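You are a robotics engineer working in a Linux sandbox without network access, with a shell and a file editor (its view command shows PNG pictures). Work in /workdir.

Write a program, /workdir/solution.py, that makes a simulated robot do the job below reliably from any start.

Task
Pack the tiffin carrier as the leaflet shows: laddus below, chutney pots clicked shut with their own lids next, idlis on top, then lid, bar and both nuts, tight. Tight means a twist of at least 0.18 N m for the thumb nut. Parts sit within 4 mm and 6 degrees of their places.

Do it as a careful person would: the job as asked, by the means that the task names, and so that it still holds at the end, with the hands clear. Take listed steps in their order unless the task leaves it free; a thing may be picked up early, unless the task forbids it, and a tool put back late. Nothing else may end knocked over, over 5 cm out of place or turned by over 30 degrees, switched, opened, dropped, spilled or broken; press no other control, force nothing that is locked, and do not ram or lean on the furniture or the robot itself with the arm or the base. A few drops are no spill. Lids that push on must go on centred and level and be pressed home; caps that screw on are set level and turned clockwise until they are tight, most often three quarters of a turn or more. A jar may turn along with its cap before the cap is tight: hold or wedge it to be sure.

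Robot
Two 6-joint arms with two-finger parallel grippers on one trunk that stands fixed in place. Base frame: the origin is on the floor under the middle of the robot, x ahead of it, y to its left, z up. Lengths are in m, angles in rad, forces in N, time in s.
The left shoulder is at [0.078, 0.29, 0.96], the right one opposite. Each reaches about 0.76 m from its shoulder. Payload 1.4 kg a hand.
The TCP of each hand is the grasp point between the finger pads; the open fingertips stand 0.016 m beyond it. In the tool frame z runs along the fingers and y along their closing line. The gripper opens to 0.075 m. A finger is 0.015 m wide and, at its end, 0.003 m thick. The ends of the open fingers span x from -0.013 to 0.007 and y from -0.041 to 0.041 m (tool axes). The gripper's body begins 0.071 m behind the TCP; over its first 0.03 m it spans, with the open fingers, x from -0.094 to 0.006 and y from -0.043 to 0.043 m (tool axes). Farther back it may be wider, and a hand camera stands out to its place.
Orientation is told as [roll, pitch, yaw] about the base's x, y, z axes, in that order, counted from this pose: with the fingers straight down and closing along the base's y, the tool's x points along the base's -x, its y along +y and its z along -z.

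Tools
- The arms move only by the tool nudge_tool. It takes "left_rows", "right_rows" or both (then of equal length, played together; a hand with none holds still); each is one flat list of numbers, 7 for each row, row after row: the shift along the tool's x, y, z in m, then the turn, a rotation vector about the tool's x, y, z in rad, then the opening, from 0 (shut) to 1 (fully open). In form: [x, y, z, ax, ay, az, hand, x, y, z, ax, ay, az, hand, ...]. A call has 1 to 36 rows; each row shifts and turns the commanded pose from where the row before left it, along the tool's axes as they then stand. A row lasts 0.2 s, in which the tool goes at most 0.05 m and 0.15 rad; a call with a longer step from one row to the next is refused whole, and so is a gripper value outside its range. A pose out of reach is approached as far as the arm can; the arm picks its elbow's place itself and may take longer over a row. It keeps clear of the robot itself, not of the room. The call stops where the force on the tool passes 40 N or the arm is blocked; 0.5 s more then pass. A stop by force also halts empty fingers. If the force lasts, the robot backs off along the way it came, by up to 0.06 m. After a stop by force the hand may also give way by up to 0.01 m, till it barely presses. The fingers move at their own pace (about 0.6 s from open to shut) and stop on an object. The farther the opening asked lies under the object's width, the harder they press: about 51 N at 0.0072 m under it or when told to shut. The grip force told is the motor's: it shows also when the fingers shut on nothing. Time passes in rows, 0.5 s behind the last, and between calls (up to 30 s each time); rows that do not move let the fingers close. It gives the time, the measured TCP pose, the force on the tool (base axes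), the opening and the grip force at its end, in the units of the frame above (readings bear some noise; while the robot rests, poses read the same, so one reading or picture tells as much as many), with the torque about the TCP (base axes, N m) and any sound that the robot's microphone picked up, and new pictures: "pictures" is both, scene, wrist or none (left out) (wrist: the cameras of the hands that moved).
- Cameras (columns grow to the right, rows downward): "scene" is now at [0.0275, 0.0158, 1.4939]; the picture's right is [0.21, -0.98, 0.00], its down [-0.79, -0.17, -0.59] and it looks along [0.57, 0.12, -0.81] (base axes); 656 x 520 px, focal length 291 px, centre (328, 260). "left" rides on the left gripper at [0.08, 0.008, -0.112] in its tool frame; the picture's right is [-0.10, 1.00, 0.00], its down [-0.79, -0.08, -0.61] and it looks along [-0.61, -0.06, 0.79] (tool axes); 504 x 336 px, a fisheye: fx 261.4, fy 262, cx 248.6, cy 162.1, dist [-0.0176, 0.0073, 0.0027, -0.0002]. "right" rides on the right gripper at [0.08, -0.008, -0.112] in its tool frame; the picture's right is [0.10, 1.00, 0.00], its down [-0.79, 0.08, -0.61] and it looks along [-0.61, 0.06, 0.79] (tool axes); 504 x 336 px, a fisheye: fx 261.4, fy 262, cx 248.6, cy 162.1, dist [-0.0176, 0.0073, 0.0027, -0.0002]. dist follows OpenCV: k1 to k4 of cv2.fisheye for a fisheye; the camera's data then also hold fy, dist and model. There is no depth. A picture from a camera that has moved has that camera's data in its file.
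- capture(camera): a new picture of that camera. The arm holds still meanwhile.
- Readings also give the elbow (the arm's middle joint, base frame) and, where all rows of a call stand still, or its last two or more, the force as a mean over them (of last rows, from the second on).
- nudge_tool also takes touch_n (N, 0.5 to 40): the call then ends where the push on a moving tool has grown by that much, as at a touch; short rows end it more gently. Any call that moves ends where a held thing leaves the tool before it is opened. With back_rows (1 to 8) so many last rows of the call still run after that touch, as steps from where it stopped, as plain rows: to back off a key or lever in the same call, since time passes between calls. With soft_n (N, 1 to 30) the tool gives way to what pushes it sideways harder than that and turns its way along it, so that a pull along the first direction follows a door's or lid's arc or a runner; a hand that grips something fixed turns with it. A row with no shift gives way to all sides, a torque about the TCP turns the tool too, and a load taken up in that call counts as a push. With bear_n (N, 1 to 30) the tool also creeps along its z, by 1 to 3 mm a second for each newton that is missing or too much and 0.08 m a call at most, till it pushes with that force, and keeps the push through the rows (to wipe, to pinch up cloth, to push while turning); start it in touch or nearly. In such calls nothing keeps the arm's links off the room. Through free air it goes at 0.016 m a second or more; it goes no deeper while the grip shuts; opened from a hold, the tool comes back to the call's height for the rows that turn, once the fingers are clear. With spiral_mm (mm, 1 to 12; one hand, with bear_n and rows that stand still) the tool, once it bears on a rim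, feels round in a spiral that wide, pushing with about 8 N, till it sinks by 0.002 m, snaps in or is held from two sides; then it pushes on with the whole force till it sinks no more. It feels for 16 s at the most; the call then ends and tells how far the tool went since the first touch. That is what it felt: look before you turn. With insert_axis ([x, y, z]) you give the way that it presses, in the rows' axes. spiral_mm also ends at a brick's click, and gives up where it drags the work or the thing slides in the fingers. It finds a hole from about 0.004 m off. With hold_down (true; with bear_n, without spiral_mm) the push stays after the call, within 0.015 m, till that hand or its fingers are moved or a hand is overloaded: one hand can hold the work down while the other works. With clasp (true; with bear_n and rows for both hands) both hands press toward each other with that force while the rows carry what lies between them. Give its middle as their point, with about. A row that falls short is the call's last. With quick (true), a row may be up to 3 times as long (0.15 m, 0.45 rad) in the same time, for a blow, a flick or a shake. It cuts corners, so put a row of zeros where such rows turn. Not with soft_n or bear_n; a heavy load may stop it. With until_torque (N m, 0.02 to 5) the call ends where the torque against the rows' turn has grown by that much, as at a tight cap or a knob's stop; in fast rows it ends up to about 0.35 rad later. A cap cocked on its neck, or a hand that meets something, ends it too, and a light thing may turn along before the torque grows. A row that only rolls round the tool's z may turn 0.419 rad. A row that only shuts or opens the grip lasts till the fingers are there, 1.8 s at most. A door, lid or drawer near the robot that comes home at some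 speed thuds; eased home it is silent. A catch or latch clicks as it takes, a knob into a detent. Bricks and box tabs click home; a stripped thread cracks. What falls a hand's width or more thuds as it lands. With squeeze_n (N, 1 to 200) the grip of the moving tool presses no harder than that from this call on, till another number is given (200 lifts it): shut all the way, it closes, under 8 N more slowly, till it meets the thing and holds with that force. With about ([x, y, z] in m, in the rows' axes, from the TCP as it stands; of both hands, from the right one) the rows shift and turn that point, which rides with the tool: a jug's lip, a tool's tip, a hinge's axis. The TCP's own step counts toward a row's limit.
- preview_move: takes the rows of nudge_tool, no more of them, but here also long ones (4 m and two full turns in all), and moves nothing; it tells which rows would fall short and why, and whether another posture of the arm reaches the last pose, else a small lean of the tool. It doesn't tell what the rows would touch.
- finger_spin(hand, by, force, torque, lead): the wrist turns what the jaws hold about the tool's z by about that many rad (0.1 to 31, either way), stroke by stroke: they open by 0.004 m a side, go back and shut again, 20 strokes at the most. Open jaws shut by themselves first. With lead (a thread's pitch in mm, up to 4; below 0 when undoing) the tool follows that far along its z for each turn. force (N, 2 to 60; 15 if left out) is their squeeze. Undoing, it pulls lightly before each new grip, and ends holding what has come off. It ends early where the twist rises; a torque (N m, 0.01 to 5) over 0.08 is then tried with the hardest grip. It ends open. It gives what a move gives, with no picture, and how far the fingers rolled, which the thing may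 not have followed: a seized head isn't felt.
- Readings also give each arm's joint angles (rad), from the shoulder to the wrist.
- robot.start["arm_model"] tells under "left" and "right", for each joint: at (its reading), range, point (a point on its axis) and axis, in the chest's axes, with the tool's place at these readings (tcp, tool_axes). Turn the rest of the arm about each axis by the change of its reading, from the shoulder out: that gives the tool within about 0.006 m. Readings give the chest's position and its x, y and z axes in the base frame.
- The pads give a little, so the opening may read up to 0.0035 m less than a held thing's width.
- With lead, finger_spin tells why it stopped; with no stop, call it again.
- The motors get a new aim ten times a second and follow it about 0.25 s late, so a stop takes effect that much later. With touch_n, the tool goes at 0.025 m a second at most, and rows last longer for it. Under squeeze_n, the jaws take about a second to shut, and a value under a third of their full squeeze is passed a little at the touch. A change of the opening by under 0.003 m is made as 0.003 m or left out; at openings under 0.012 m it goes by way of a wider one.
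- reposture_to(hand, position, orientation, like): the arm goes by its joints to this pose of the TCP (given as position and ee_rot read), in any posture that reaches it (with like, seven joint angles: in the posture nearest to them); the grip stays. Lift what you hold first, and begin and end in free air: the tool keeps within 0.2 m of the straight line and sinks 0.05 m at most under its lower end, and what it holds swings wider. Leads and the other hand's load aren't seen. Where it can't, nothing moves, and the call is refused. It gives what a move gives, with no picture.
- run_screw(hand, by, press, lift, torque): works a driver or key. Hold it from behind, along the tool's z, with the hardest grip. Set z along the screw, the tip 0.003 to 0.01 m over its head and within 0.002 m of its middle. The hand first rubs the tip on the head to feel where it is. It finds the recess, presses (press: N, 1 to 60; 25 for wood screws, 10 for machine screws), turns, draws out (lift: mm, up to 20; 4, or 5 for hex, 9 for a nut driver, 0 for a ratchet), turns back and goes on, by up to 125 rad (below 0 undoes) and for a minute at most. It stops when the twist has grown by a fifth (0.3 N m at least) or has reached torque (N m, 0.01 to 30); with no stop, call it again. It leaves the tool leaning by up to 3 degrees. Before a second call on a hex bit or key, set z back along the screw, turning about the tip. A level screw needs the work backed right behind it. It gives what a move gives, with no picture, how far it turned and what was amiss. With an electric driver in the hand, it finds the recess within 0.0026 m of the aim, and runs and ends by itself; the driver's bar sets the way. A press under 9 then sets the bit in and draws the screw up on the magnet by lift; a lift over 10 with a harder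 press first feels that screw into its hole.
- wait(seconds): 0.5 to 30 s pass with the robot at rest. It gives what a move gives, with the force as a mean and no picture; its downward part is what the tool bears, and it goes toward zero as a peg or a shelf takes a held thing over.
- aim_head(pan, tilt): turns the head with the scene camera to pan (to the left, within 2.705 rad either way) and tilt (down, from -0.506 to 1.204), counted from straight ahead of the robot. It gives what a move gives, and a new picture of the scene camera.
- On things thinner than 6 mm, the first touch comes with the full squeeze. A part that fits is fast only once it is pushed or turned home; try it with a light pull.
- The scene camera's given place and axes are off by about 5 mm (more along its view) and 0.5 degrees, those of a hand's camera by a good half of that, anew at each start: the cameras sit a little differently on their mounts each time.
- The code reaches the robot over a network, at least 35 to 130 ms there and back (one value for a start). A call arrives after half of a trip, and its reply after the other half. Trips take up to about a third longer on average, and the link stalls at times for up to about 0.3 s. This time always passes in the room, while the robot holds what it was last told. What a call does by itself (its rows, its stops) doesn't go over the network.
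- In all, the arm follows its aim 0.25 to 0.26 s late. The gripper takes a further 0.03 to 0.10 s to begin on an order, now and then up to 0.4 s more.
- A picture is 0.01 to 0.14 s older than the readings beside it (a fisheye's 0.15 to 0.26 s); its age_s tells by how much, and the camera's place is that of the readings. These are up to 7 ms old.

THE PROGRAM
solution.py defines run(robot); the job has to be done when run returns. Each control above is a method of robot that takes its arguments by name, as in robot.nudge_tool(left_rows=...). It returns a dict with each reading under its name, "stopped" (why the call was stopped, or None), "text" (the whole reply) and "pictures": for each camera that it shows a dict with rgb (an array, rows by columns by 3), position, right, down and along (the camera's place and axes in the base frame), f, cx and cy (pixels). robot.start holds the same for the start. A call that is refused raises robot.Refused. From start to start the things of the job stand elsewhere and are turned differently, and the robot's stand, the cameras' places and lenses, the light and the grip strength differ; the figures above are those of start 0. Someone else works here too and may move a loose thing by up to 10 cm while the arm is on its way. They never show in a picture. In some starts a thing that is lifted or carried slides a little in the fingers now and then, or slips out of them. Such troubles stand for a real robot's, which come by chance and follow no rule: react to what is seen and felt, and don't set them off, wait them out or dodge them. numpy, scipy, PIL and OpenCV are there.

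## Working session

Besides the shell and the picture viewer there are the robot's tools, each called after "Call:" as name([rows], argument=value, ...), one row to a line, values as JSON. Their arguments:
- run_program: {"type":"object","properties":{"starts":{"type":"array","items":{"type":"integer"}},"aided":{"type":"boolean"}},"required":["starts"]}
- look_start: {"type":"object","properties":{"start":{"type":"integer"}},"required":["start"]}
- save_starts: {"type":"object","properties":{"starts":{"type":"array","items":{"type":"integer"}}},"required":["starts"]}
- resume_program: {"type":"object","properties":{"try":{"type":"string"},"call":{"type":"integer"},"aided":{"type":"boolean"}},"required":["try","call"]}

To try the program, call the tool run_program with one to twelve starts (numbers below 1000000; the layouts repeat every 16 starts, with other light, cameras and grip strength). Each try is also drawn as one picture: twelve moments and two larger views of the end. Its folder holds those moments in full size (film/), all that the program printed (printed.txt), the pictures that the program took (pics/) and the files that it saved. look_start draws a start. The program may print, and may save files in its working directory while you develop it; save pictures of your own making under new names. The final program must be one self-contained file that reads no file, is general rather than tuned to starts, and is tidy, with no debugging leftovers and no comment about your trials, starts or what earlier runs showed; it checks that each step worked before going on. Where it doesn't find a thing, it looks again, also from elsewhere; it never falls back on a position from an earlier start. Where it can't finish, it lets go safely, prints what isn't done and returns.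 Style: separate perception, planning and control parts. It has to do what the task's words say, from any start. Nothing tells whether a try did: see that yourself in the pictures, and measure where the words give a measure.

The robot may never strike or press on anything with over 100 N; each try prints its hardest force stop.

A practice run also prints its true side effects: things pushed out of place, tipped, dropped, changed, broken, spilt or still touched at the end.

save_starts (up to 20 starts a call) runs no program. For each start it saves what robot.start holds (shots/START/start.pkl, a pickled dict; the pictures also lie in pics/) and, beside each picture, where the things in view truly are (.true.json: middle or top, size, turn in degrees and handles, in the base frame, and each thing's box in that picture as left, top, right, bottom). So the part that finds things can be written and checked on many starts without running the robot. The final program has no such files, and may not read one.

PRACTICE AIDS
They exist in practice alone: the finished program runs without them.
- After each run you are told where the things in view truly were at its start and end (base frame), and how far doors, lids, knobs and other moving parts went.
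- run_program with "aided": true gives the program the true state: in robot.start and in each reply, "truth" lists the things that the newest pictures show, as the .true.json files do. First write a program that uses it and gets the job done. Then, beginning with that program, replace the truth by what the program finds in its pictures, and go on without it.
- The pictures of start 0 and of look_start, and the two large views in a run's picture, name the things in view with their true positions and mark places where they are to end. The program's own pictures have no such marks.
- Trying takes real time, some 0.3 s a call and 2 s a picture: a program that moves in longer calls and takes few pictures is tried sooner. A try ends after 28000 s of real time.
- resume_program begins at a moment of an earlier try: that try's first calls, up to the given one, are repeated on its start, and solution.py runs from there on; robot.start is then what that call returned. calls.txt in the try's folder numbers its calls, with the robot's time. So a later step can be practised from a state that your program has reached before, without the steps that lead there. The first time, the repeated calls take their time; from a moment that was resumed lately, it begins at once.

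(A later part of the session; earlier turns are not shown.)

```bash
cd /workdir && cat src/g_control.py src/h_job.py
```

```text
# =====================================================================================
# Control. The joints are soft and stick: long moves lead each joint by its friction,
# and the last millimetre is made with short pulses.
# =====================================================================================

STIFFNESS = np.array([80.0, 80.0, 80.0, 10.0, 10.0, 10.0])
LAG = np.array([0.0, 0.0, 0.0, 0.08, 0.08, 0.08])
ROW_TIME, MOST_ROWS, ROW_DIGITS = 0.2, 36, 4
JOINT_SETS = grid(*[[0, 1]] * 6)[1:]


class Friction:
    """Learns for each joint how far its aim must lead it: a bias, and a band to either side."""

    def __init__(self, kin):
        self.kin = kin
        self.state = np.zeros((6, 2))
        self.doubt = np.tile(np.eye(2) * 0.005 ** 2, (6, 1, 1))
        self.stick = np.zeros((6, 3))       # what a pulse needs on top of that, by its direction

    def band(self, q):
        torques = np.abs(self.kin.weight_torques(q))
        return np.array([0.008, 0.005, 0.010, 0.019, 0.019, 0.015]) + torques * [0, 0.0022, 0.001, 0.004, 0.004, 0]

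    def lead(self, q, side):
        return self.state[:, 0] + side * (self.band(q) + self.state[:, 1])

    def pulse(self, q, step):
        side = np.sign(step)
        return self.lead(q, 1.1 * side) + side * self.stick[np.arange(6), side.astype(int)] + step / 0.9

    def learn_move(self, q, side, lead, travel):
        self.doubt += np.diag([(0.0003 + 0.002 * travel) ** 2, (0.0002 + 0.0015 * travel) ** 2])
        self.stick *= np.exp(-20 * travel)
        H = np.stack([np.ones(6), side], 1)
        spread = np.einsum("jab,jb->ja", self.doubt, H)
        gain = spread / ((spread * H).sum(1) + 0.002 ** 2)[:, None] * np.abs(side)[:, None]
        self.state += gain * np.clip(lead - self.lead(q, side), -0.008, 0.008)[:, None]
        self.doubt -= gain[:, :, None] * spread[:, None, :]

    def learn_pulse(self, step, moved):
        side = np.sign(step)
        short = side * (step - moved)
        short = np.where(side * moved < 0.4 * np.abs(step), np.maximum(short, 0.0025), short)
        index = np.arange(6), side.astype(int)
        self.stick[index] = np.clip(self.stick[index] + 0.55 * np.abs(side) * np.clip(short, -0.006, 0.006), -0.012, 0.014)


class Tolerance:
    """How exactly a point that rides with the hand is to be placed."""

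    def __init__(self, across, height, lean, yaw, down=-EZ):
        self.limits = np.array([across, across, height, lean, lean, yaw])
        self.weights = np.diag(1 / self.limits)
        self.weights[:2, 2] = down[:2] / across

    def along(self, down):
        """The same, for a point that will go on down at a slant."""
        return Tolerance(*self.limits[[0, 2, 3, 5]], down)

    def error(self, at, goal, point):
        shift = apply(goal, point) - apply(at, point)
        return self.weights @ np.r_[shift, turn_vector(goal[:3, :3] @ at[:3, :3].T)]


class Hand:
    def __init__(self, robot, world, planner, name):
        self.robot, self.world, self.planner, self.name = robot, world, planner, name
        self.arm = world.arms[name]
        self.friction = Friction(self.arm.kin)
        self.aim = self.arm.q       # joint angles of the commanded pose
        self.rounding = np.eye(4)   # by which the commanded pose differs from that of the aim
        self.in_step = False        # whether aim is known to be what the robot was told
        self.opening = MAX_OPENING  # as commanded
        self.squeeze = FULL_SQUEEZE
        self.reply = robot.start
        self.clicked = False        # whether a lid has been heard to snap shut
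        self.way_out = None         # height to which the hand must rise before it goes anywhere else

    @property
    def at(self):
        return self.arm.tool()

    @property
    def width(self):
        return self.arm.opening

    @property
    def held(self):
        return next((thing for thing in self.world.things if thing.holder == self.name), None)

    # ---- calls ----

    def take_readings(self, reply, way=()):
        self.reply = reply
        self.clicked |= "snap" in reply["text"]
        for name, arm in self.world.arms.items():
            arm.read(reply, way if name == self.name else ())

    def synchronise(self):
        """Makes the commanded pose a known one: where the hand is."""
        T = self.arm.kin.tool(self.arm.q)
        c = [float(v) for v in hand_coordinates(T)]
        self.aim, self.rounding = self.arm.q, np.eye(4)
        try:
            self.take_readings(self.robot.reposture_to(hand=self.name, position=c[:3], orientation=c[3:],
                                                       like=[float(v) for v in np.insert(self.arm.q, 2, 0.0)]))
            self.in_step = True
        except self.robot.Refused:
            self.in_step = False

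    def send(self, aims, way=(), **options):
        """Plays joint aims, one a row. Raises a Setback if the robot stops short."""
        limits, rows, last, rounding = self.arm.kin.limits, [], self.aim, self.rounding
        for aim in np.clip(aims, limits[:, 0] + 0.003, limits[:, 1] - 0.003):
            distance, angle = gap(*self.arm.kin.tool(np.array([last, aim])))
            count = int(max(distance / 0.046, angle / 0.138)) + 1
            between = np.linspace(last, aim, count + 1)
            T = self.arm.kin.tool(between)
            for before, after, passed in zip(T, T[1:], between[1:]):
                row = np.round(move_of(inverse(before @ rounding) @ after), ROW_DIGITS)
                rounding = inverse(after) @ before @ rounding @ small_move(row)
                rows.append((row, passed, rounding))
            last = aim
        batches = np.array_split(np.arange(len(rows)), (len(rows) - 1) // MOST_ROWS + 1)
        for batch in batches:
            flat = [float(v) for i in batch for v in (*rows[i][0], self.opening / MAX_OPENING)]
            try:
                reply = self.robot.nudge_tool(**{self.name + "_rows": flat}, **options)
            except self.robot.Refused as refusal:
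                raise Setback(f"the {self.name} hand's move was refused: {refusal}")
            stopped = reply["stopped"] or ("commanded pose is now" in reply["text"] and "it fell short")
            self.take_readings(reply, way if batch is batches[-1] and not stopped else ())
            self.aim, self.rounding = rows[batch[-1]][1:]
            if stopped:
                self.aim, self.in_step = self.arm.q, False
                raise Stopped(f"the {self.name} hand was stopped: {stopped}")
            if self.has_lost_load():
                raise Setback(f"the {self.held} slipped out of the {self.name} hand")

    # ---- moves ----

    def exert(self, q, force, point):
        """Lead of the joints with which a point of the hand pushes with a force."""
        T, P, A = self.arm.kin.chain(q)
        lever = (T[..., :3, :3] @ point + T[..., :3, 3])[..., None, :] - P
        return (np.cross(lever, force) * A).sum(-1) / STIFFNESS

    def bearing_load(self, q):
        """Lead of the joints that carries what the hand holds."""
        thing = self.held
        return self.exert(q, thing.part.weight * EZ, thing.pose[:3, 3]) if thing else 0 * q

    def relaxed(self, q):
        """The aim at which no joint strains against its friction."""
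        return q + self.friction.lead(q, 0) + self.bearing_load(q)

    def joint_way(self, poses):
        """The readings that take the real hand through poses."""
        arm, way, flank = self.arm, [self.arm.q], self.arm.side
        for T in poses:
            flank = arm.side_after(flank, arm.solve(T, flank) - way[-1])
            way.append(arm.solve(T, flank))
            if arm.kin.slack(way[-1]) < -0.07:
                raise Setback(f"the {self.name} hand cannot reach that far")
        return np.array(way)

    def follow(self, poses, free=True):
        """Takes the real hand through poses, one a row; free says that it touches nothing."""
        self.follow_joints(self.joint_way(poses), free)

    def aims_along(self, way):
        """A smoothed way, the side toward which each joint moves on it, and the aims that lead along it."""
        way = np.vstack([way, way[-1], way[-1]])
        way[1:-1] = (way[:-2] + 2 * way[1:-1] + way[2:]) / 4
        steps, sides = np.diff(way, axis=0), [np.zeros(6)]
        for before, step in zip([steps[0], *steps], steps):
            turning = (before * sides[-1] > 0.003) & (step * sides[-1] < 0)
            sides.append(np.clip(sides[-1] + np.where(turning, 0, step / 0.0015), -1, 1))
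        way, sides = way[1:], np.array(sides[1:])
        return way, sides, way + self.friction.lead(way, sides) + self.bearing_load(way) + LAG * steps / ROW_TIME

    def follow_joints(self, way, free=True):
        before, (way, sides, aims) = self.arm.q, self.aims_along(way)
        steps = np.diff(way, axis=0, prepend=[before])
        self.send(np.vstack([aims, aims[-1], self.relaxed(way[-1])]), way[:-4])
        steady = (np.abs(sides[-7:].sum(0)) == len(sides[-7:])) & (np.abs(steps[-8:].sum(0)) > 0.006) & free
        self.friction.learn_move(self.arm.q, sides[-1] * steady, aims[-1] - self.bearing_load(way[-1]) - self.arm.q,
                                 min(np.linalg.norm(way[-1] - before), 1.0))

    def go(self, goal, pace=0.028):
        """Goes to a pose by a clear way."""
        if not self.in_step:
            self.synchronise()
        opening = max(self.width, self.opening)
        way = self.planner.route(self.name, self.arm.within_reach(goal), opening)
        self.follow(self.planner.timed(self.name, way, opening, pace))

    def straight(self, goal, pace=0.012, free=True):
        way = np.array([hand_coordinates(self.at), hand_coordinates(self.arm.within_reach(goal))])
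        self.follow(self.planner.timed(self.name, way, self.width, pace), free)

    def swing(self, point):
        """How a point of the hand moves with the shoulder's pitch."""
        T, P, A = self.arm.kin.chain(self.arm.q)
        return np.cross(A[1], apply(T, point) - P[1])

    def dip(self, depth, point):
        """Lowers a point of the hand by the shoulder alone, so that the other joints stay where they are."""
        steps = np.linspace(0, -depth / self.swing(point)[2], int(abs(depth) / 0.002) + 2)
        self.follow_joints(self.arm.q + steps[:, None] * np.eye(6)[1], False)

    def dip_through(self, goal, before, beyond, tolerance, point):
        """Takes exact aim a little above a pose, and dips through it."""
        down = -self.swing(point) / self.swing(point)[2]
        self.settle(shifted(goal, -before * down), tolerance.along(down), point)
        self.dip((apply(self.at, point) - apply(goal, point))[2] + beyond, point)

    def spin(self, angle, point, push=0.0, **options):
        """Turns the hand about the upright through one of its points, pushing down; it stays strained."""
        start, steps = self.at, np.r_[0.3, np.ones(int(abs(angle) / 0.125)), 0.5, 0.2]
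        poses = [turned_about(start, apply(start, point), EZ * angle * t) for t in np.cumsum(steps) / steps.sum()]
        way, _, aims = self.aims_along(self.joint_way(poses))
        self.send(aims + self.exert(way, -EZ * push, point), way[:-3], **options)

    def twist(self, point):
        """Clockwise torque of the motors about the upright through a point of the hand, their friction included."""
        lever = -self.at[:3, :3] @ point
        return self.reply[self.name + "_torque"][2] + np.cross(lever, self.reply[self.name + "_ft_force"])[2]

    def wind(self, point, step, count):
        """Turns clockwise about the upright through a point in small steps, and yields the twist after each."""
        start = self.at
        way = self.joint_way([turned_about(start, apply(start, point), -EZ * step * (i + 1)) for i in range(count)])
        for q in way[1:]:
            self.send([q + self.friction.lead(q, np.clip((q - way[0]) / 0.004, -1, 1))] * 2)
            yield self.twist(point)

    def relax(self):
        if not self.in_step:
            self.synchronise()
        self.send([self.relaxed(self.arm.q)])

    def pulse(self, step):
        """Moves joints by a few mrad; those whose step is zero stay put."""
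        before = self.arm.q
        aim = before + self.friction.pulse(before, step) + self.bearing_load(before)
        self.send([aim, aim, self.relaxed(before + step)])
        self.friction.learn_pulse(step, self.arm.q - before)

    def best_step(self, error, tolerance, point):
        """The pulse that leaves the least error, seeing that each joint that moves adds scatter."""
        arm = self.arm
        T, P, A = arm.kin.chain(arm.q)
        J = tolerance.weights @ np.vstack([np.cross(A, apply(T, point) - P).T, A.T])
        weights = (J ** 2).sum(0)
        Js = J * JOINT_SETS[:, None, :]
        steps = np.linalg.solve(Js.transpose(0, 2, 1) @ Js + np.diag(0.02 * weights), (error @ Js)[..., None])[..., 0]
        costs = (((error - steps @ J.T) ** 2).sum(1) + (weights * (0.0007 ** 2 * JOINT_SETS + (0.25 * steps) ** 2)).sum(1))
        step = np.clip(steps[costs.argmin()], -0.015, 0.015)
        return step + (arm.side_after(arm.side, np.sign(step)) - arm.side) * arm.errors[ArmModel.PLAY]

    def settle(self, goal, tolerance, point=np.zeros(3), tries=12):
        """Corrects the pose till a point of the hand is within the tolerance."""
        goal, stick, stuck = self.arm.within_reach(goal), self.friction.stick.copy(), 0
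        while True:
            error = tolerance.error(self.at, goal, point)
            if max(np.hypot(*error[:2]), *np.abs(error[2:])) < 1:
                return True
            if stuck == 2:
                self.friction.stick = stick
            if stuck == 2 or tries == 0:
                return False
            self.pulse(self.best_step(error, tolerance, point))
            left, tries = np.linalg.norm(tolerance.error(self.at, goal, point)), tries - 1
            stuck = stuck + 1 if left > max(0.8 * np.linalg.norm(error), 3) else 0

    def set_grip(self, opening, squeeze=FULL_SQUEEZE):
        if not self.in_step:
            self.synchronise()
        self.opening = float(np.clip(opening, 0.0, MAX_OPENING))
        options = {} if squeeze == self.squeeze else {"squeeze_n": squeeze}
        self.squeeze = squeeze
        self.send([self.aim] * 2, **options)

    def look(self, tries=1):
        picture = self.world.develop(self.name, self.robot.capture(camera=self.name)["pictures"][self.name])
        self.world.observe(picture, tries)
        return picture

    # ---- holding ----

    def bringing(self, T):
        """The pose of the hand that brings what it holds to T."""
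        return T @ inverse(self.held.pose)

    def has_lost_load(self):
        return bool(self.held) and self.width < 0.4 * self.held.part.width

    def grips(self, part):
        return max(part.width - 0.006, 0.4 * part.width) < self.width < part.width + 0.004

    def shut_on(self, thing, hold):
        """Shuts the fingers, which draws the thing to their middle."""
        self.set_grip(0.0, thing.part.squeeze)
        if not self.grips(thing.part):
            raise Setback(f"the {self.name} hand did not get hold of the {thing}")
        thing.home = thing.home if thing.packed else thing.pose
        thing.packed = isinstance(thing.part, Frame)
        self.world.hand_over(thing, self.name)
        thing.pose = shifted(thing.pose, -EY * (thing.pose @ hold)[1, 3])
        self.world.loosen([thing], np.array([0.0004, 0.001, 0.0004, 0.03, 0.015, 0.03]), self.at)

    def let_go(self):
        thing = self.held
        self.world.hand_over(thing, None)
        self.relax()
        self.set_grip(max(self.width, thing.part.width) + thing.part.release, self.squeeze)

    def rise(self, height):
        self.straight(shifted(self.at, EZ * height))

    def come_out(self):
        """Rises from where the hand has reached into."""
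        if not self.in_step:
            self.synchronise()
        if self.way_out is not None:
            if self.opening == 0 and self.width > 0.003 and not self.held:
                self.relax()
                self.set_grip(self.width + 0.012, self.squeeze)
            self.rise(max(self.way_out - self.at[2, 3], 0.003))
            self.way_out = None

    def press(self, force, point):
        """Pushes down with a point of the hand and eases off again."""
        q = self.arm.q
        leads = np.array([self.exert(q, -EZ * force * share, point) for share in (0.15, 0.3, 0.5, 0.7, 0.85, 1, 1, 1, 0.6, 0.3, 0)])
        self.send(self.relaxed(q) + leads)
# =====================================================================================
# The job.
# =====================================================================================

PARKED = {"left": (0.14, 0.48, 0.99, 0.0, 0.0, 0.9), "right": (0.21, -0.30, 1.0, 0.0, 0.0, 0.0)}
PARTS = {"left": [(Tin(), 3), (Lid(), 1)],
         "right": [(Laddu(), 4), (Idli(), 4), (Cap("red"), 1), (Cap("green"), 1), (Pot("red"), 1), (Pot("green"), 1),
                   (Bar(), 1), (Nut(), 2)]}


class Surveyor:
    def __init__(self, robot):
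        self.robot = robot
        self.world = World(robot.start)
        self.planner = Planner(self.world)
        self.hands = {name: Hand(robot, self.world, self.planner, name) for name in HANDS}
        self.trays, self.frame, self.seat_votes = {}, None, {}

    # ---- looking round ----

    def park(self, hand):
        hand.go(hand_pose(PARKED[hand.name]))

    def overview(self, pan=0.1, tilt=0.98):
        reply = self.robot.aim_head(pan=pan, tilt=tilt)
        self.hands["left"].take_readings(reply)
        picture = self.world.develop("scene", reply["pictures"]["scene"])
        self.world.observe(picture, 3)
        return picture

    def find_layout(self):
        world = self.world
        for hand in self.hands.values():
            self.park(hand)
        for pan, tilt in ((0.1, 0.98), (0.35, 0.9), (-0.2, 0.9), (0.1, 1.15)):
            picture = self.overview(pan, tilt)
            for T in world.find_trays(picture):
                if all(gap(T, tray.pose)[0] > 0.2 for tray in world.all(Tray)):
                    world.track(picture, world.add(Tray(), T, on_level(0.01, 0.04)), 3)
            if len(world.all(Tray)) == 2:
                self.trays = dict(zip(HANDS, sorted(world.all(Tray), key=lambda tray: -tray.pose[1, 3])))
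                middle = np.mean([tray.pose[:3, 3] for tray in self.trays.values()], 0)
                for T in world.find(picture, Frame(), middle, 0.24, TABLE_Z):
                    if world.ground(T[:3, 3]) == TABLE_Z:
                        self.frame = world.add(Frame(), T, on_level(0.005, 0.1))
                        self.frame.packed = True
                        world.track(picture, self.frame)
                        self.planner.unknown_top = TABLE_Z + TRAY_FLOOR + HANDLE_Z + HANDLE_R
                        return
        raise Setback("the trays and the frame were not found")

    def stock(self, side):
        return [thing for thing in self.world.things if any(thing.part is part for part, _ in PARTS[side])]

    def missing(self, side, credit=0):
        counts = [(part, count - sum(t.part is part and t.credit >= credit for t in self.world.things))
                  for part, count in PARTS[side]]
        return [(part, count) for part, count in counts if count > 0]

    def take_stock(self, picture, side):
        world = self.world
        for thing in self.stock(side):
            if thing.credit <= 0 or thing.sight == "missed" and thing.credit < 3:
                world.remove(thing)
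        for part, count in self.missing(side):
            for T in world.find(picture, part, self.trays[side].pose[:3, 3], 0.2):
                if count > 0 and world.is_vacant(part, T):
                    world.track(picture, world.add(part, T, first_spread(part)))
                    count -= 1
        for tin in world.all(Tin):
            if tin.sight == "seen":
                self.seat_votes[tin] = self.seat_votes.get(tin, 0.0) + world.seat_evidence(picture, tin)

    def tour(self, hand, point, distances, count, tries=2):
        """Yields pictures of a point from several sides."""
        for view in self.planner.viewpoints(hand.name, point, distances, count, hand.opening):
            if hand.arm.slack(view) > 0.03:
                try:
                    hand.go(view)
                except Setback:
                    continue
                yield hand.look(tries)

    def calibrate(self, side):
        """Fixes an arm's errors by the edges of its tray, till several views in a row agree."""
        hand, tray = self.hands[side], self.trays[side]
        before = self.world.state()
        for _ in range(3):
            agreed = 0
            for count in (1, 4):
                for _ in self.tour(hand, tray.pose[:3, 3] - 0.08 * EX, (0.29, 0.38), count, 3):
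                    agreed += 1 if tray.sight == "seen" and tray.share > 0.65 else -1
            if agreed >= 3:
                return
            self.world.restore(before)
        raise Setback(f"the {side} hand's camera does not show its tray where it should")

    def survey(self, side):
        """Looks at a tray from many sides: this finds its parts and calibrates the arm further."""
        hand, tray = self.hands[side], self.trays[side]
        self.calibrate(side)
        for offset, count in ((0.01, 4), (0.08, 2), (-0.03, 3), (0.1, 3), (0.03, 4)):
            for picture in self.tour(hand, tray.pose[:3, 3] + offset * EX, (0.22, 0.33), count):
                self.take_stock(picture, side)
            if not self.missing(side, credit=2):
                break
        if self.missing(side, credit=1):
            raise Setback("not found: " + ", ".join(part.name for part, _ in self.missing(side, credit=1)))
        list(self.tour(hand, self.frame.pose[:3, 3] + 0.04 * EZ, (0.26, 0.38), 2, 3))
        self.park(hand)
```

```bash
cd /workdir && cat src/i_steps.py src/j_pack.py
```

```text
# =====================================================================================
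# Handling: picking things up, fitting them, and making good what goes wrong.
# =====================================================================================

ROUGH = Tolerance(0.002, 0.005, 0.03, 0.04)
FAIR = Tolerance(0.0009, 0.0012, 0.025, 0.02)
LOOSE = Tolerance(0.001, 0.0012, 0.04, 0.1)
CLOSE = Tolerance(0.0007, 0.0015, 0.025, 0.008)
CENTRED = Tolerance(0.0005, 0.0015, 0.025, 0.1)
SLIDE = np.array([0.0006, 0.0001, 0.0006, 0.008, 0.015, 0.008])     # of a thing in the fingers, between two looks
SEARCH = [(0.0, 0.0), (0.0, 0.0), *(0.002 * heading(np.arange(4) * np.pi / 2)[:, :2]),
          *(0.0035 * heading((np.arange(4) + 0.5) * np.pi / 2)[:, :2])]


class Handler(Surveyor):
    def __init__(self, robot):
        super().__init__(robot)
        self.busy = self.hands["right"]     # the hand that is at work
        self.goal = None                    # of what it carries

    def use(self, name):
        """The hand for the next step; the other one makes way."""
        if self.busy.name != name:
            self.busy.come_out()
            self.park(self.busy)
            self.world.loosen(self.world.group(self.frame), on_level(0.002, 0.01))
        self.busy = self.hands[name]
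        return self.busy

    # ---- keeping track ----

    def look(self, hand, tries=1):
        """Takes a picture; what is not where it should be is looked for near there."""
        world, load = self.world, hand.held
        if load and load.part.period:
            world.loosen([load], SLIDE, hand.at)
        picture = hand.look(tries)
        if load and load.share < 0.65:
            world.regain(picture, load, 5 * SLIDE, hand.at)
        for thing in world.things:
            if thing.sight == "missed" and not (thing.packed or thing.holder or isinstance(thing.part, Tray)):
                world.refind(picture, thing)
        return picture

    def locate(self, hand, thing):
        """Looks round for a thing, first from where it would show best if it had stayed put."""
        views = self.planner.poses_facing(hand.name, thing.pose[:3, 3], (0.17, 0.27), hand.opening)
        view = self.planner.clearest(hand.name, views[:30], [thing], hand.opening)
        if view is not None:
            hand.go(view)
            self.look(hand, 3)
            if thing.sight == "seen":
                return
        places = [(thing.pose[:3, 3], 4)] + [(other.pose[:3, 3], 3) for other in (self.trays[hand.name], self.frame)]
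        for place, count in places:
            for picture in self.tour(hand, place + 0.02 * EZ, (0.22, 0.36), count):
                if thing.sight == "seen" or self.world.refind(picture, thing, 0.2, place):
                    return
        raise Missing(thing)

    def confirm(self, hand, thing, place):
        """Makes sure that a thing still stands at this place."""
        self.look(hand)
        distance, angle = gap(place, thing.pose)
        if thing.sight == "missed":
            raise Missing(thing)
        if distance > 0.008 or thing.part.period and angle > 0.12:
            raise Setback(f"the {thing} has been moved")

    def carrier(self):
        return [thing for thing in self.world.things if thing.packed and not thing.covered]

    def hover(self, hand, place, seen=False):
        """Goes to a pose over the carrier, which place() works out, and makes sure that the carrier is there."""
        hand.come_out()
        hand.go(place(), 0.02 if hand.held else 0.028)
        self.look(hand, 2)
        wide = [thing for thing in self.carrier() if thing.part.radius > 0.05]
        if not (seen or any(thing.sight == "seen" for thing in wide)):
            self.locate(hand, max(wide, key=lambda thing: thing.pose[2, 3]))
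            hand.go(place(), 0.02)
            self.look(hand, 2)
        hand.way_out = hand.at[2, 3]

    # ---- picking up and putting down ----

    def pick(self, hand, thing, hold, lift):
        place = thing.pose
        hand.come_out()
        hand.opening = thing.opening
        hand.go(shifted(place @ hold, EZ * (lift if thing.packed and not thing.part.period else HOVER)))
        self.confirm(hand, thing, place)
        hand.way_out = hand.at[2, 3]
        hand.straight(shifted(thing.pose @ hold, EZ * 0.001))
        hand.settle(thing.pose @ hold, FAIR, tries=6)
        self.confirm(hand, thing, place)
        if thing.packed:
            hand.way_out = hand.at[2, 3] + lift
        hand.shut_on(thing, hold)
        hand.come_out()
        self.look(hand, 2)

    def fetch(self, hand, things, goals):
        """Picks up one of these things, unless the hand has one; gives it and its goal."""
        if not hand.held:
            self.pick(hand, *self.planner.best_hold(hand.name, things, goals)[1:], goals[0].lift)
        self.goal = self.planner.best_goal(hand.name, hand.held, goals)
        return hand.held, self.goal

    def approach(self, hand, goal):
        """Carries a thing to above its goal; with a wide one, by way of a pose from which the carrier shows."""
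        def place():
            return hand.bringing(goal.above(goal.lift))

        seen = False
        if hand.held.part.radius > 0.05:
            shifts = [r * heading(a) + z * EZ for r, z in ((0.05, 0.005), (0.08, 0.01)) for a in np.arange(12) * np.pi / 6]
            view = self.planner.clearest(hand.name, np.array([shifted(place(), by) for by in shifts]), self.carrier(), hand.width)
            if view is not None:
                hand.go(view, 0.02)
                self.look(hand, 2)
                seen = any(thing.sight == "seen" for thing in self.carrier())
        self.hover(hand, place, seen)
        hand.settle(place(), ROUGH, hand.held.pose[:3, 3], 4)

    def height(self, thing, goal, points=np.zeros((1, 3))):
        """How high the highest of these points of a thing stands over its place at the goal."""
        return (apply(inverse(goal.pose) @ self.world.where(thing), points) - points)[..., 2].max()

    def enter(self, hand, goal, mouth, holes):
        """Brings the holes of a held part over the rods' tips, which it meets this high over its goal."""
        thing = hand.held
        point, tolerance = apply(thing.pose, holes.mean(0)), CLOSE if thing.part.period else CENTRED
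        for x, y in SEARCH:
            aim = goal.moved(pose(p=[x, y, 0]))
            hand.straight(hand.bringing(aim.above(mouth + 0.004)))
            self.look(hand)
            hand.dip_through(hand.bringing(aim.above(mouth)), 0.0035, 0.0085, tolerance, point)
            self.look(hand)
            if self.height(thing, goal, holes) < mouth - 0.004:
                return
            hand.dip(-0.012, point)
        raise Setback(f"the {thing} does not go onto the rods")

    def lower(self, hand, goal, tolerance, overshoot):
        """Takes a held thing straight down to its goal."""
        thing = hand.held
        hand.straight(hand.bringing(goal.above(0.007)), free=False)
        self.look(hand)
        hand.settle(hand.bringing(goal.above(0.006)), tolerance, thing.pose[:3, 3], 8)
        hand.straight(hand.bringing(goal.above(-overshoot)), 0.004, free=False)

    def leave(self, hand, goal, spread, drop=0.004):
        """Lets go of a thing that is no higher than this over its goal, and looks where it has come to rest."""
        thing = hand.held
        if self.height(thing, goal) > drop:
            raise Setback(f"the {thing} does not go all the way down")
        hand.let_go()
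        self.world.put(thing, goal.pose, spread, goal.base)
        self.world.loosen(self.world.group(self.frame), on_level(0.0005, 0.004))
        hand.come_out()
        picture = self.look(hand, 2)
        if thing.share < 0.6:
            self.world.regain(picture, thing, 2.5 * spread)
        if thing.sight != "seen":
            self.locate(hand, thing)

    def approve(self, thing, goal):
        """Counts a thing as packed for good, if it sits at its goal."""
        off = move_of(inverse(goal.pose) @ thing.pose)
        if np.hypot(*off[:2]) > 0.004 or abs(off[2]) > 0.003 or np.hypot(*off[3:5]) > 0.08:
            raise Setback(f"the {thing} does not sit right")
        thing.done = True

    def set_down(self, hand, goal):
        """Sets what the hand holds on the table or a tray."""
        thing = hand.held
        hand.go(hand.bringing(goal.above(goal.lift)), 0.016)
        self.look(hand, 2)
        hand.way_out = hand.at[2, 3] + 0.02
        self.lower(hand, goal, ROUGH, 0.002)
        hand.let_go()
        self.world.set_down(thing)
        hand.come_out()
        self.locate(hand, thing)

    def put_back(self, hand):
        self.goal = None
        self.set_down(hand, self.planner.best_goal(hand.name, hand.held, [Goal(None, hand.held.home, HOVER)]))

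    # ---- setbacks ----

    def recover(self, setback, let_go):
        """Gets the hands into the open, finds again what has gone missing, and puts a load back if told to."""
        hand, goal, missing = self.busy, self.goal, getattr(setback, "thing", None)
        if hand.has_lost_load():
            missing = hand.held
            if goal and goal.base and np.hypot(*(self.world.where(missing) - goal.pose)[:2, 3]) < 0.015:
                self.world.put(missing, goal.pose, np.array([0.003, 0.003, 0.003, 0.03, 0.03, 0.0]), goal.base)
            else:
                self.world.set_down(missing)
        for each in self.hands.values():
            each.come_out()
        if missing and not missing.holder:
            self.locate(hand, missing)
        elif hand.held and let_go:
            self.put_back(hand)

    def persist(self, step, *arguments, tries=7):
        """Does a step, and tries it again after setbacks; every other time with a fresh hold."""
        setback = None
        for attempt in range(tries):
            try:
                if setback:
                    self.recover(setback, attempt % 2 == 0)
                return step(*arguments)
            except Setback as latest:
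                print(latest)
                setback = latest
        raise setback

    def withdraw(self):
        """Puts back what a hand still holds, and parks both hands."""
        self.recover(None, True)
        for hand in (self.busy, self.hands[other_hand(self.busy.name)]):
            self.park(hand)


# =====================================================================================
# The steps of the leaflet.
# =====================================================================================

SNUG_TWIST, TIGHT_TWIST = 0.12, 0.30
GRIPPING = Tolerance(0.0012, 0.002, 0.04, 0.15)


class Packer(Handler):
    def __init__(self, robot):
        super().__init__(robot)
        self.stack = []         # what has been threaded on the rods
        self.nuts = {}          # by the side of their rod

    def to_do(self, kind, colour=None):
        """The things of a kind that are yet to be packed; one that lies amiss in the carrier comes first."""
        things = [thing for thing in self.world.all(kind) if not thing.done and colour in (None, thing.part.colour)]
        return [thing for thing in things if thing.packed] or things

    def sort_tins(self):
        self.planner.unknown_top = TABLE_Z
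        tins = sorted(self.world.all(Tin), key=lambda tin: -self.seat_votes.get(tin, 0.0))
        for tin in tins:
            tin.part = PotTin() if tin is tins[0] else DividedTin()

    def table_edge(self, y):
        """How far ahead the table begins."""
        world, picture = self.world, self.overview()
        first_tray = min(tray.pose[0, 3] for tray in self.trays.values()) - TRAY_HALF_X
        places, wood, free = world.top_view(picture, "wood", np.array([first_tray - 0.04, y, TABLE_Z]), 0.09)
        wooden = wood.sum(1) > 0.8 * free.sum(1) + 10
        return places[wooden.argmax(), 0, 0] + 0.01 if wooden.any() else first_tray

    def work_spot(self):
        """Where both arms reach over the frame."""
        y = max(apply(self.trays["right"].pose, [-0.13, TRAY_HALF_Y, 0])[1] + 0.085, -0.06)
        spot = np.array([max(self.table_edge(y) + 0.07, 0.27), y, TABLE_Z])
        return flat_pose(*spot, bearing(spot - self.world.arms["right"].kin.shoulder) - np.pi / 2)

    def place_frame(self):
        frame, world, goal = self.frame, self.world, Goal(None, self.work_spot(), 0.03)
        for _ in range(4):
            distance, angle = min((gap(frame.pose @ T, goal.pose) for T in frame.part.turns()), key=lambda g: g[1])
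            if distance < 0.015 and angle < 0.15 and not frame.holder:
                return
            hand = self.use(frame.holder or max(HANDS, key=lambda name: self.planner.best_hold(name, [frame], [goal])[0]))
            self.set_down(hand, self.fetch(hand, [frame], [goal])[1])
        raise Setback("the frame does not stay where it is put")

    def thread(self, name, kind):
        """Puts a tin, the lid or the bar on the rods, down onto what is there."""
        hand, things = self.use(name), self.to_do(kind)
        part = things[0].part
        z = PLATE_H + TIN_STEP * min(len(self.stack), 3) + (LID_EAR_Z if kind is Bar else 0.0)
        mouth, holes = ROD_TOP - part.hole - z, grid([-ROD_X, ROD_X], [0], [part.hole])
        thing, goal = self.fetch(hand, things, [Goal(self.frame, pose(p=EZ * z), mouth + 0.014)])
        self.approach(hand, goal)
        self.enter(hand, goal, mouth, holes)
        self.lower(hand, goal, FAIR, 0.003)
        for covered in self.carrier():
            covered.covered = not covered.part.period
        self.leave(hand, goal, np.array([0.001, 0.001, 0.0015, 0.015, 0.015, 0.012]))
        self.approve(thing, goal)
        self.stack.append(thing)

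    def add_food(self, kind):
        """Puts a laddu or an idli into the free quarter of the top tin that is hardest to reach."""
        hand, tin, things = self.use("right"), self.stack[-1], self.to_do(kind)
        part = things[0].part
        taken = [apply(inverse(tin.pose), thing.pose[:3, 3]) for thing in self.world.all(kind) if thing.done]
        places = [place for place in FOOD_RING * heading((np.arange(4) + 0.5) * np.pi / 2)
                  if not any((np.sign(place[:2]) == np.sign(other[:2])).all() for other in taken)]
        quarters = [[Goal(tin, pose(p=place + EZ * (TIN_FLOOR + drop)), TIN_H + 0.004, 0.5 * drop)
                     for drop in (0.002, 0.005)] for place in places]
        goals = min(quarters, key=lambda goals: self.planner.goal_ease(hand.name, part, goals[1], part.holds(), things).max())
        thing, goal = self.fetch(hand, things, goals)
        self.approach(hand, goal)
        self.lower(hand, goal, LOOSE, 0.0)
        hand.settle(hand.bringing(goal.pose), LOOSE, thing.pose[:3, 3], 3)
        drop = goal.offset[2, 3] - TIN_FLOOR
        rest = goal.moved(pose(p=-EZ * drop))
        self.leave(hand, rest, np.array([0.003, 0.003, 0.001, 0.0, 0.0, 0.0]), drop + 0.003)
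        self.approve(thing, rest)

    def add_pot(self, colour):
        hand, tin = self.use("right"), self.stack[-1]
        side = np.sign(tin.pose[1, 0]) * (1 if colour == "green" else -1)
        goals = [Goal(tin, pose(p=[side * SEAT_X, 0, TIN_FLOOR]), TIN_H + 0.008)]
        pot, goal = self.fetch(hand, self.to_do(Pot, colour), goals)
        self.approach(hand, goal)
        self.lower(hand, goal, FAIR, 0.002)
        self.leave(hand, goal, np.array([0.001, 0.001, 0.001, 0.01, 0.01, 0.0]), 0.002)
        self.approve(pot, goal)

    def close_pot(self, colour):
        """Sets a pot's own lid on it, and presses it till it clicks."""
        hand, (cap,) = self.use("right"), self.to_do(Cap, colour)
        pot = next(pot for pot in self.world.all(Pot) if pot.part.colour == colour)
        if not (hand.clicked and cap.packed):
            hand.clicked = False
            self.set_cap(hand, cap, pot)
            self.click(hand, cap, pot)
        if not hand.clicked:
            raise Setback(f"the {cap} did not click")
        cap.done = True

    def set_cap(self, hand, cap, pot):
        _, goal = self.fetch(hand, [cap], [Goal(pot, pose(p=EZ * (POT_H - CAP_SKIRT)), 0.045)])
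        if pot.covered:
            pot.covered = False
            self.world.loosen([pot], on_level(0.0015, 0.0))
        self.approach(hand, goal)
        hand.straight(hand.bringing(goal.above(CAP_SKIRT + 0.004)))
        self.look(hand)
        hand.dip_through(hand.bringing(goal.above(CAP_SKIRT)), 0.0025, 0.0025, CENTRED, cap.pose[:3, 3])
        pot.covered = True
        self.leave(hand, goal, np.array([0.001, 0.001, 0.002, 0.03, 0.03, 0.0]), CAP_SKIRT + 0.003)

    def click(self, hand, cap, pot):
        """Presses on the middle of a pot's lid with the shut fingers, harder each time."""
        if lean_of(cap.pose) > 0.12:
            raise Setback(f"the {cap} lies askew")
        push = inverse(cap.pose) @ self.planner.best_push(hand.name, apply(cap.pose, EZ * CAP_H), [pot, cap])
        hand.opening = 0.0
        self.hover(hand, lambda: shifted(cap.pose @ push, 0.025 * EZ))
        hand.straight(shifted(cap.pose @ push, 0.004 * EZ))
        hand.settle(shifted(cap.pose @ push, 0.003 * EZ), LOOSE, FINGERTIP[0], 5)
        hand.straight(shifted(cap.pose @ push, -0.002 * EZ), 0.004, free=False)
        for force in (12, 20, 26, 32, 36):
            if not hand.clicked:
                hand.press(force, FINGERTIP[0])
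        hand.come_out()
        self.world.loosen([cap], np.array([0.0005, 0.0005, 0.002, 0.02, 0.02, 0.0]))
        self.look(hand, 2)

    # ---- the nuts ----

    def add_nut(self, side):
        """Sets a nut on a rod and starts it on the thread."""
        hand = self.use("right")
        rod = Goal(self.frame, pose(p=[side * ROD_X, 0, ROD_TOP - NUT_SLIDE]), NUT_SLIDE + 0.016)
        nut, _ = self.fetch(hand, self.to_do(Nut), [rod])
        start, angle = self.planner.stroke(hand.name, rod.pose[:3, 3], inverse(nut.pose), hand.width + nut.part.release)
        goal = Goal(self.frame, inverse(self.frame.pose) @ start, rod.lift)
        self.approach(hand, goal)
        self.enter(hand, goal, NUT_SLIDE, np.zeros((1, 3)))
        self.nuts[side] = nut
        try:
            hand.spin(-angle, nut.pose[:3, 3], 2.0)
        finally:
            hand.let_go()
            self.world.put(nut, rod.above(-PITCH * angle / (2 * np.pi)), np.array([0.0007] * 3 + [0.01, 0.01, 0.0]), self.frame)
            nut.done = True

    def nut_gap(self, nut):
        """How far a nut has yet to go down its rod."""
        return nut.pose[2, 3] - (self.frame.pose[2, 3] + ROD_TOP - NUT_SLIDE - NUT_TRAVEL)

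    def reach_round(self, hand, nut, most=np.inf):
        """Brings the open fingers round a nut, ready for a stroke; gives the hand's point on its axis and the angle."""
        hand.relax()
        hand.set_grip(nut.part.width + nut.part.release, hand.squeeze)
        strokes = [(*self.planner.stroke(hand.name, nut.pose[:3, 3], hold, hand.opening, [nut]), hold) for hold in Nut.turning_holds()]
        start, angle, hold = max(strokes, key=lambda stroke: min(stroke[1], 2.5))
        if angle < 0.5:
            raise Setback("there is no room to turn the nut")
        grip = inverse(nut.pose) @ start @ flat_pose(0, 0, 0, -max(angle - most, 0) / 2) @ hold
        point, place = inverse(hold)[:3, 3], nut.pose
        if np.linalg.norm(apply(hand.at, point) - place[:3, 3]) < 0.012:
            hand.spin(hand_coordinates(place @ grip)[5] - hand_coordinates(hand.at)[5], point)
            hand.relax()
        else:
            self.hover(hand, lambda: shifted(nut.pose @ grip, EZ * HOVER))
        if gap(hand.at, nut.pose @ grip)[0] > 0.003:
            hand.straight(nut.pose @ grip)
        self.world.loosen(self.world.group(self.frame), on_level(0.001, 0.01))
        self.look(hand)
        hand.settle(nut.pose @ grip, GRIPPING, point, 3)
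        return point, min(angle, most)

    def pinch_nut(self, hand, nut, squeeze):
        hand.set_grip(0.0, squeeze)
        if not hand.grips(nut.part):
            raise Missing(nut)

    def run_down(self, side, spare):
        """Turns a nut, stroke by stroke, till it bears on the bar or is only a spare distance short of it."""
        if side not in self.nuts or not self.nuts[side].done:
            self.add_nut(side)
        hand, nut = self.use("right"), self.nuts[side]
        for _ in range(40):
            if self.nut_gap(nut) < spare:
                return
            point, angle = self.reach_round(hand, nut)
            self.pinch_nut(hand, nut, LIGHT_SQUEEZE)
            try:
                hand.spin(-angle, point, until_torque=SNUG_TWIST)
            except Stopped:
                if self.nut_gap(nut) < 0.002:
                    return
            else:
                nut.pose = shifted(nut.pose, -EZ * PITCH * angle / (2 * np.pi))
            self.world.loosen([nut], np.array([0, 0, 0.0002, 0, 0, 0]))
        raise Setback("the nut does not go down its rod")

    def tighten(self, side):
        """Turns a nut in small steps till the twist, beyond that of the empty hand, is well over what is asked."""
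        hand, nut = self.use("right"), self.nuts[side]
        for _ in range(8):
            point, angle = self.reach_round(hand, nut, 1.4)
            idle = max(list(hand.wind(point, 0.025, 4))[1:])
            hand.relax()
            self.pinch_nut(hand, nut, FULL_SQUEEZE)
            for twist in hand.wind(point, 0.025, int(angle / 0.025) - 4):
                print("twist %.2f %.2f" % (twist, idle), "%.3f" % hand_coordinates(hand.at)[5])
                if twist - idle > TIGHT_TWIST:
                    hand.relax()
                    hand.set_grip(nut.part.width + nut.part.release)
                    return
        raise Setback("the nut does not get tight")

    def steps(self):
        """What is to be done, in the order of the leaflet: a name, a method and its arguments."""
        colours = ("green", "red")
        return ([("finding the trays and the frame", self.find_layout)]
                + [(f"finding the parts on the {side}", self.survey, side) for side in ("right", "left")]
                + [("telling the tins apart", self.sort_tins), ("setting the frame ready", self.place_frame),
                   ("the bottom tin", self.thread, "left", DividedTin)]
                + [(f"laddu {count}", self.add_food, Laddu) for count in range(1, 5)]
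                + [("the pot tin", self.thread, "left", PotTin)]
                + [(f"the {colour} pot", self.add_pot, colour) for colour in colours]
                + [(f"the {colour} pot's lid", self.close_pot, colour) for colour in colours]
                + [("the top tin", self.thread, "left", DividedTin)]
                + [(f"idli {count}", self.add_food, Idli) for count in range(1, 5)]
                + [("the lid", self.thread, "left", Lid), ("the bar", self.thread, "right", Bar)]
                + [("putting on a nut", self.run_down, side, 0.001) for side in (1, -1)]
                + [("running a nut down", self.run_down, side, -0.002) for side in (-1, 1)]
                + [("tightening a nut", self.tighten, side) for side in (1, -1, 1)])


def run(robot):
    packer = Packer(robot)
    steps = packer.steps()
    try:
        while steps:
            packer.persist(*steps[0][1:])
            steps.pop(0)
        print("the tiffin carrier is packed")
    except Setback:
        print("not done: " + ", ".join(name for name, *_ in steps))
    finally:
        try:
            packer.persist(packer.withdraw, tries=3)
        except Setback:
            print("the hands could not be parked")
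```

```bash
cd /workdir && cat dev/harness.py dev/trial.py dev/lib.py dev/sub.py build.sh; ls runs | tail -20
```

```text
"""Dev only: logs calls, snapshots the world at each picture, checkpoints the job for resume_program."""
import pickle, time, glob, os, traceback, builtins
import allcode
from allcode import *
np.set_printoptions(precision=1, suppress=True, linewidth=220)
STD = ('clock', 'left_', 'right_', 'chest', 'head pan', 'stops so', 'left joints allow', 'right joints allow', 'taken')
class Proxy:
    def __init__(s, robot): s._r = robot; s.start = robot.start; s.Refused = robot.Refused; s.n = 0; s.clock = robot.start['clock']; s.log = open('calls.pkl', 'wb'); s.truth = {}; s.seen = []; s.job = None
    def __reduce__(s): return (str, ('robot',))
    def __getattr__(s, name):
        def call(**kw):
            r = getattr(s._r, name)(**kw); s.n += 1; s.clock = r.get('clock', s.clock)
            if r.get('truth'): s.truth = s.seen = r['truth']
            ex = [l for l in r['text'].split('\n') if not l.startswith(STD)]
            if ex or r.get('stopped'): say('   >>', name, r.get('stopped'), ex)
            pickle.dump((s.n, name, kw, r), s.log); s.log.flush()
            return r
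        return call
R = None; VERBOSE = dict(move=True, look=True)
def say(*a): print('[%d]' % R.n, *a, file=LOG, flush=True)
def tell(*a): say(*a); print('[%d]' % R.n, *a)
def mm(v): return np.round(np.asarray(v) * 1e3, 1)
def instrument():
    snaps = open('snaps.pkl', 'wb'); moves = open('moves.pkl', 'wb')
    develop, observe = World.develop, World.observe
    def develop2(w, cam, shot):
        pickle.dump((R.n, cam, None, w), snaps); snaps.flush(); return develop(w, cam, shot)
    def observe2(w, p, tries=1):
        c0 = w.camera(p); before = {t: t.pose for t in w.things}; observe(w, p, tries); d = move_of(inverse(c0) @ w.camera(p))
        def one(t):
            g = gap(before[t], t.pose)
            return '%s%s%.0f%s' % (t.part.name[:3] + ('C' if isinstance(t.part, Cap) else ''), {'seen': ':', 'missed': '!'}[t.sight], t.share * 100, '(%.1f,%.1f)' % (g[0] * 1e3, np.degrees(g[1])) if g[0] > .0007 or t.holder else '')
        if VERBOSE['look']: say('look', p.camera[0], 'cam %.1fmm %.2fdeg' % (np.linalg.norm(d[:3]) * 1e3, np.degrees(np.linalg.norm(d[3:]))), ' '.join(one(t) for t in w.things if t.sight != 'unseen'))
    World.develop, World.observe = develop2, observe2
    fj, pulse, settle = Hand.follow_joints, Hand.pulse, Hand.settle
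    def fj2(h, way, free=True):
        q0, st = h.arm.q, h.friction.state.copy(); fj(h, way, free); k = h.arm.kin; e = h.arm.q - way[-1]; T = k.tool(way[-1]); A = k.tool(h.arm.q)
        pickle.dump((R.n, 'follow', h.name, way, h.arm.q, st, h.friction.state.copy(), str(h.held)), moves); moves.flush()
        if VERBOSE['move']: say('  move', h.name[0], len(way), mm(h.at[:3, 3]).round(), 'err', mm(A[:3, 3] - T[:3, 3]), '%.1fdeg' % np.degrees(gap(A, T)[1]), 'dq', mm(e).round(), 'bend %.2f' % (h.arm.q[2] + k.zero[2] + np.pi / 2), 'F', h.reply[h.name + '_ft_force'], 'w', mm(h.width))
    def pulse2(h, step):
        q0, st = h.arm.q, h.friction.stick.copy(); pulse(h, step)
        pickle.dump((R.n, 'pulse', h.name, q0, step, h.arm.q, st, h.friction.state.copy(), str(h.held)), moves); moves.flush()
        if VERBOSE['move']: say('     pulse', mm(step), 'got', mm(h.arm.q - q0))
    def settle2(h, goal, tol, point=np.zeros(3), tries=12):
        n = R.n; e0 = tol.error(h.at, goal, point) * tol.limits; ok = settle(h, goal, tol, point, tries)
        say('  settle', ok, R.n - n, 'pulses', mm(e0), '->', mm(tol.error(h.at, goal, point) * tol.limits)); return ok
    allcode.print = lambda *a: (say if str(a[0]).startswith('twist') else tell)(*a)
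    spin = Hand.spin
    def spin2(h, angle, point, push=0.0, **kw):
        T0 = h.at
        try: spin(h, angle, point, push, **kw)
        finally: say('  spin %.2f of %.2f' % (hand_coordinates(h.at)[5] - hand_coordinates(T0)[5], angle), 'err', mm(apply(h.at, point) - apply(T0, point)), 'twist %.2f' % h.twist(point), 'w', mm(h.width), ['%.1f' % ((t.pose[2, 3] - .74) * 1e3) for t in h.world.all(Nut) if t.packed])
    Hand.spin = spin2
    press = Hand.press
    def press2(h, force, point):
        a = apply(h.at, point); r = press(h, force, point); say('  press', force, h.clicked, 'moved', mm(apply(h.at, point) - a), h.reply[h.name + '_ft_force']); return r
    Hand.press = press2
    leave, approve, locate, dip = Handler.leave, Handler.approve, Handler.locate, Hand.dip_through
    def leave2(j, hand, goal, *a):
        say('  LEAVE', hand.held, mm(move_of(inverse(goal.pose) @ j.world.where(hand.held)))); leave(j, hand, goal, *a)
    def approve2(j, thing, goal):
        say('  APPROVE', thing, mm(move_of(inverse(goal.pose) @ thing.pose)), '%.2f' % thing.share); approve(j, thing, goal)
    def locate2(j, hand, thing):
        say('  LOCATE', thing); locate(j, hand, thing)
    Handler.leave, Handler.approve, Handler.locate = leave2, approve2, locate2
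    Hand.follow_joints, Hand.pulse, Hand.settle = fj2, pulse2, settle2
def checkpoint(job, tag):
    pickle.dump((R.n, R.clock, tag, job), open('ck_%04d.pkl' % R.n, 'wb')); say('CHECKPOINT', str(tag)[:30])
def restore(robot):
    for f in sorted(glob.glob('/workdir/runs/*/ck_*.pkl'), reverse=True):
        try: n, clock, tag, job = pickle.load(open(f, 'rb'))
        except Exception: continue
        if abs(clock - robot.start['clock']) < 0.25 and all(np.abs(a.q - np.array(robot.start[h + '_joint angles'])[JOINT_SLOTS]).max() < 0.004 for h, a in job.world.arms.items()):
            job.robot = robot
            for h in job.hands.values(): h.robot = robot; h.__dict__.setdefault('rounding', np.eye(4))
            robot.n = n; print('restored', f, tag); return job, tag
    raise SystemExit('no checkpoint')
def main(robot, name):
    global R, LOG
    LOG = open('log.txt', 'w'); pickle.dump(robot.start, open('start.pkl', 'wb'))
    R = Proxy(robot); instrument(); t = time.time()
    import trial
    try:
        job, tag = restore(R) if robot.start['clock'] > 0 else (Packer(R), None)
        getattr(trial, name)(job, tag)
    except Exception: traceback.print_exc(file=LOG); LOG.flush(); print(traceback.format_exc()[-500:])
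    print('calls', R.n, 'clock', R.clock, 'real %.0f' % (time.time() - t), 'cpu %.0f' % time.process_time())
from harness import *
import harness
def show(job):
    for t in job.world.things: say('  ', t, mm(job.world.where(t)[:3, 3]), '%.1f' % np.degrees(yaw_of(t.pose)), '%.2f' % job.seat_votes.get(t, 0))
def rel(job, thing, goal): return mm(move_of(inverse(goal.pose) @ job.world.where(thing)))
def true_stack(job):
    T = harness.R.seen; f = [x for x in T if x['name'] == 'tiffin frame']
    if not f: return ''
    F = flat_pose(*f[0]['centre'][:2], .74, np.radians(f[0]['yaw'])); out = ['frame %s %s|' % (mm(F[:2, 3]), f[0]['yaw'])]
    for x in T:
        p = apply(inverse(F), x['centre'])
        if np.hypot(*p[:2]) < .085 and x is not f[0]: out.append('%s(%.0f,%.0f,z%.0f%s%s)' % (x['name'].split()[-1], *(p[:2] * 1e3), (x['foot_top_z'][0] - .74) * 1e3, ',y%.0f' % wrap(x['yaw'] - f[0]['yaw'], 180) if x['size'][0] > .1 or 'nut' in x['name'] else '', ',t%s' % x['tilt'] if x['tilt'] else ''))
    return ' '.join(out)
def steps(job, tag, upto=99):
    try:
        for i, (name, step, *args) in enumerate(job.steps()):
            if i > (-1 if tag is None else tag) and i <= upto:
                say('STEP', i, name); job.persist(step, *args); checkpoint(job, i); say('TRUE', true_stack(job))
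        if upto == 99: print('ALL DONE')
    except Setback: print('GAVE UP at', name)
    if upto == 99: job.persist(job.withdraw, tries=3); job.overview()
    print(true_stack(job))
import glob, pickle, sys, time
sys.path.insert(0,'/workdir/dev')
from allcode import *
import allcode
def stream(f):
    with open(f,'rb') as h:
        while True:
            try: yield pickle.load(h)
            except EOFError: return
def rundir(run): return sorted(glob.glob('/workdir/runs/%s*'%run))[0]
def snaps(run,want=None):
    C={n:r for n,_,_,r in stream(rundir(run)+'/calls.pkl') if r.get('pictures') and (want is None or n in want)}
    return {n:(cam,C[n]['pictures'][cam],w) for n,cam,_,w in stream(rundir(run)+'/snaps.pkl') if n in C}
def ck(run,n=''): return pickle.load(open(sorted(glob.glob(rundir(run)+'/ck_%s*.pkl'%n))[-1],'rb'))[3]
np.set_printoptions(precision=2,suppress=True,linewidth=220)
def overlay(w,pic,sc=2,things=None,rot=True):
    im=cv2.resize((255*(np.clip(pic.rgb[...,::-1],0,255)/255.)**.75).astype(np.uint8),None,fx=sc,fy=sc,interpolation=cv2.INTER_CUBIC)
    e=cv2.resize(pic.free,None,fx=sc,fy=sc,interpolation=cv2.INTER_NEAREST); im[cv2.morphologyEx(e,cv2.MORPH_GRADIENT,np.ones((2,2),np.uint8))>0]=(255,200,0)
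    for t in things or w.things:
        if t.lost or t.covered: continue
        T=w.where(t); sh=w.shown(pic,t.part,T,[t])
        if not sh.any(): continue
        T=inverse(w.camera(pic))@T; X,D,O,rows=(a[sh] for a in joined(t.part.outline(inverse(T)[:3,3])))
        at,ta,n=pic.project_edges(apply(T,X),D@T[:3,:3].T,O@T[:3,:3].T); off=pic.seek_edges(at,ta,n,rows,2.0)
        for a,o,f in zip(at,off,pic.is_free(at)):
            if f: cv2.circle(im,tuple(np.round(((a+.5)*sc-.5)*16).astype(int)),int(8+2*sc),(0,255,0) if abs(o)<.8 else (0,0,255),-1,cv2.LINE_AA,shift=4)
    return cv2.rotate(im,cv2.ROTATE_180) if rot and pic.camera!='scene' else im
def tile(a,cols,out='/workdir/dev/v.png'):
    h=max(i.shape[0] for i in a); w=max(i.shape[1] for i in a); a=[np.pad(i,((0,h-i.shape[0]),(0,w-i.shape[1]),(0,0))) for i in a]
    while len(a)%cols: a.append(a[0]*0)
    cv2.imwrite(out,np.vstack([np.hstack(a[i:i+cols]) for i in range(0,len(a),cols)]))
def sub(f,*pairs):
    s=open('/workdir/src/'+f).read()
    for a,b in zip(pairs[::2],pairs[1::2]):
        assert a in s,(f,a); s=s.replace(a,b)
    open('/workdir/src/'+f,'w').write(s)
def between(f,a,b,new):
    s=open('/workdir/src/'+f).read(); i=s.index(a); k=s.index(b,i+1) if b else len(s)
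    open('/workdir/src/'+f,'w').write(s[:i]+new+s[k:])
#!/bin/sh
# dev build: ./build.sh dev NAME  (NAME = function in dev/trial.py) ; final: ./build.sh
cd /workdir
cat src/[a-z]_*.py > dev/allcode.py
if [ "$1" = dev ]; then
printf 'import sys; sys.path.insert(0, "/workdir/dev")\nimport harness\ndef run(robot): harness.main(robot, "%s")\n' "$2" > solution.py
else cp dev/allcode.py solution.py; fi
python3 -m pyflakes dev/allcode.py 2>/dev/null || python3 -m py_compile dev/allcode.py
016_start0
016_start1
016_start11
016_start6
017_start2
017_start3
017_start4
017_start5
017_start7
017_start8
018_start2
019_start2
020_start2
021_start2
022_start2
022_start3
022_start4
022_start5
022_start7
022_start8
```

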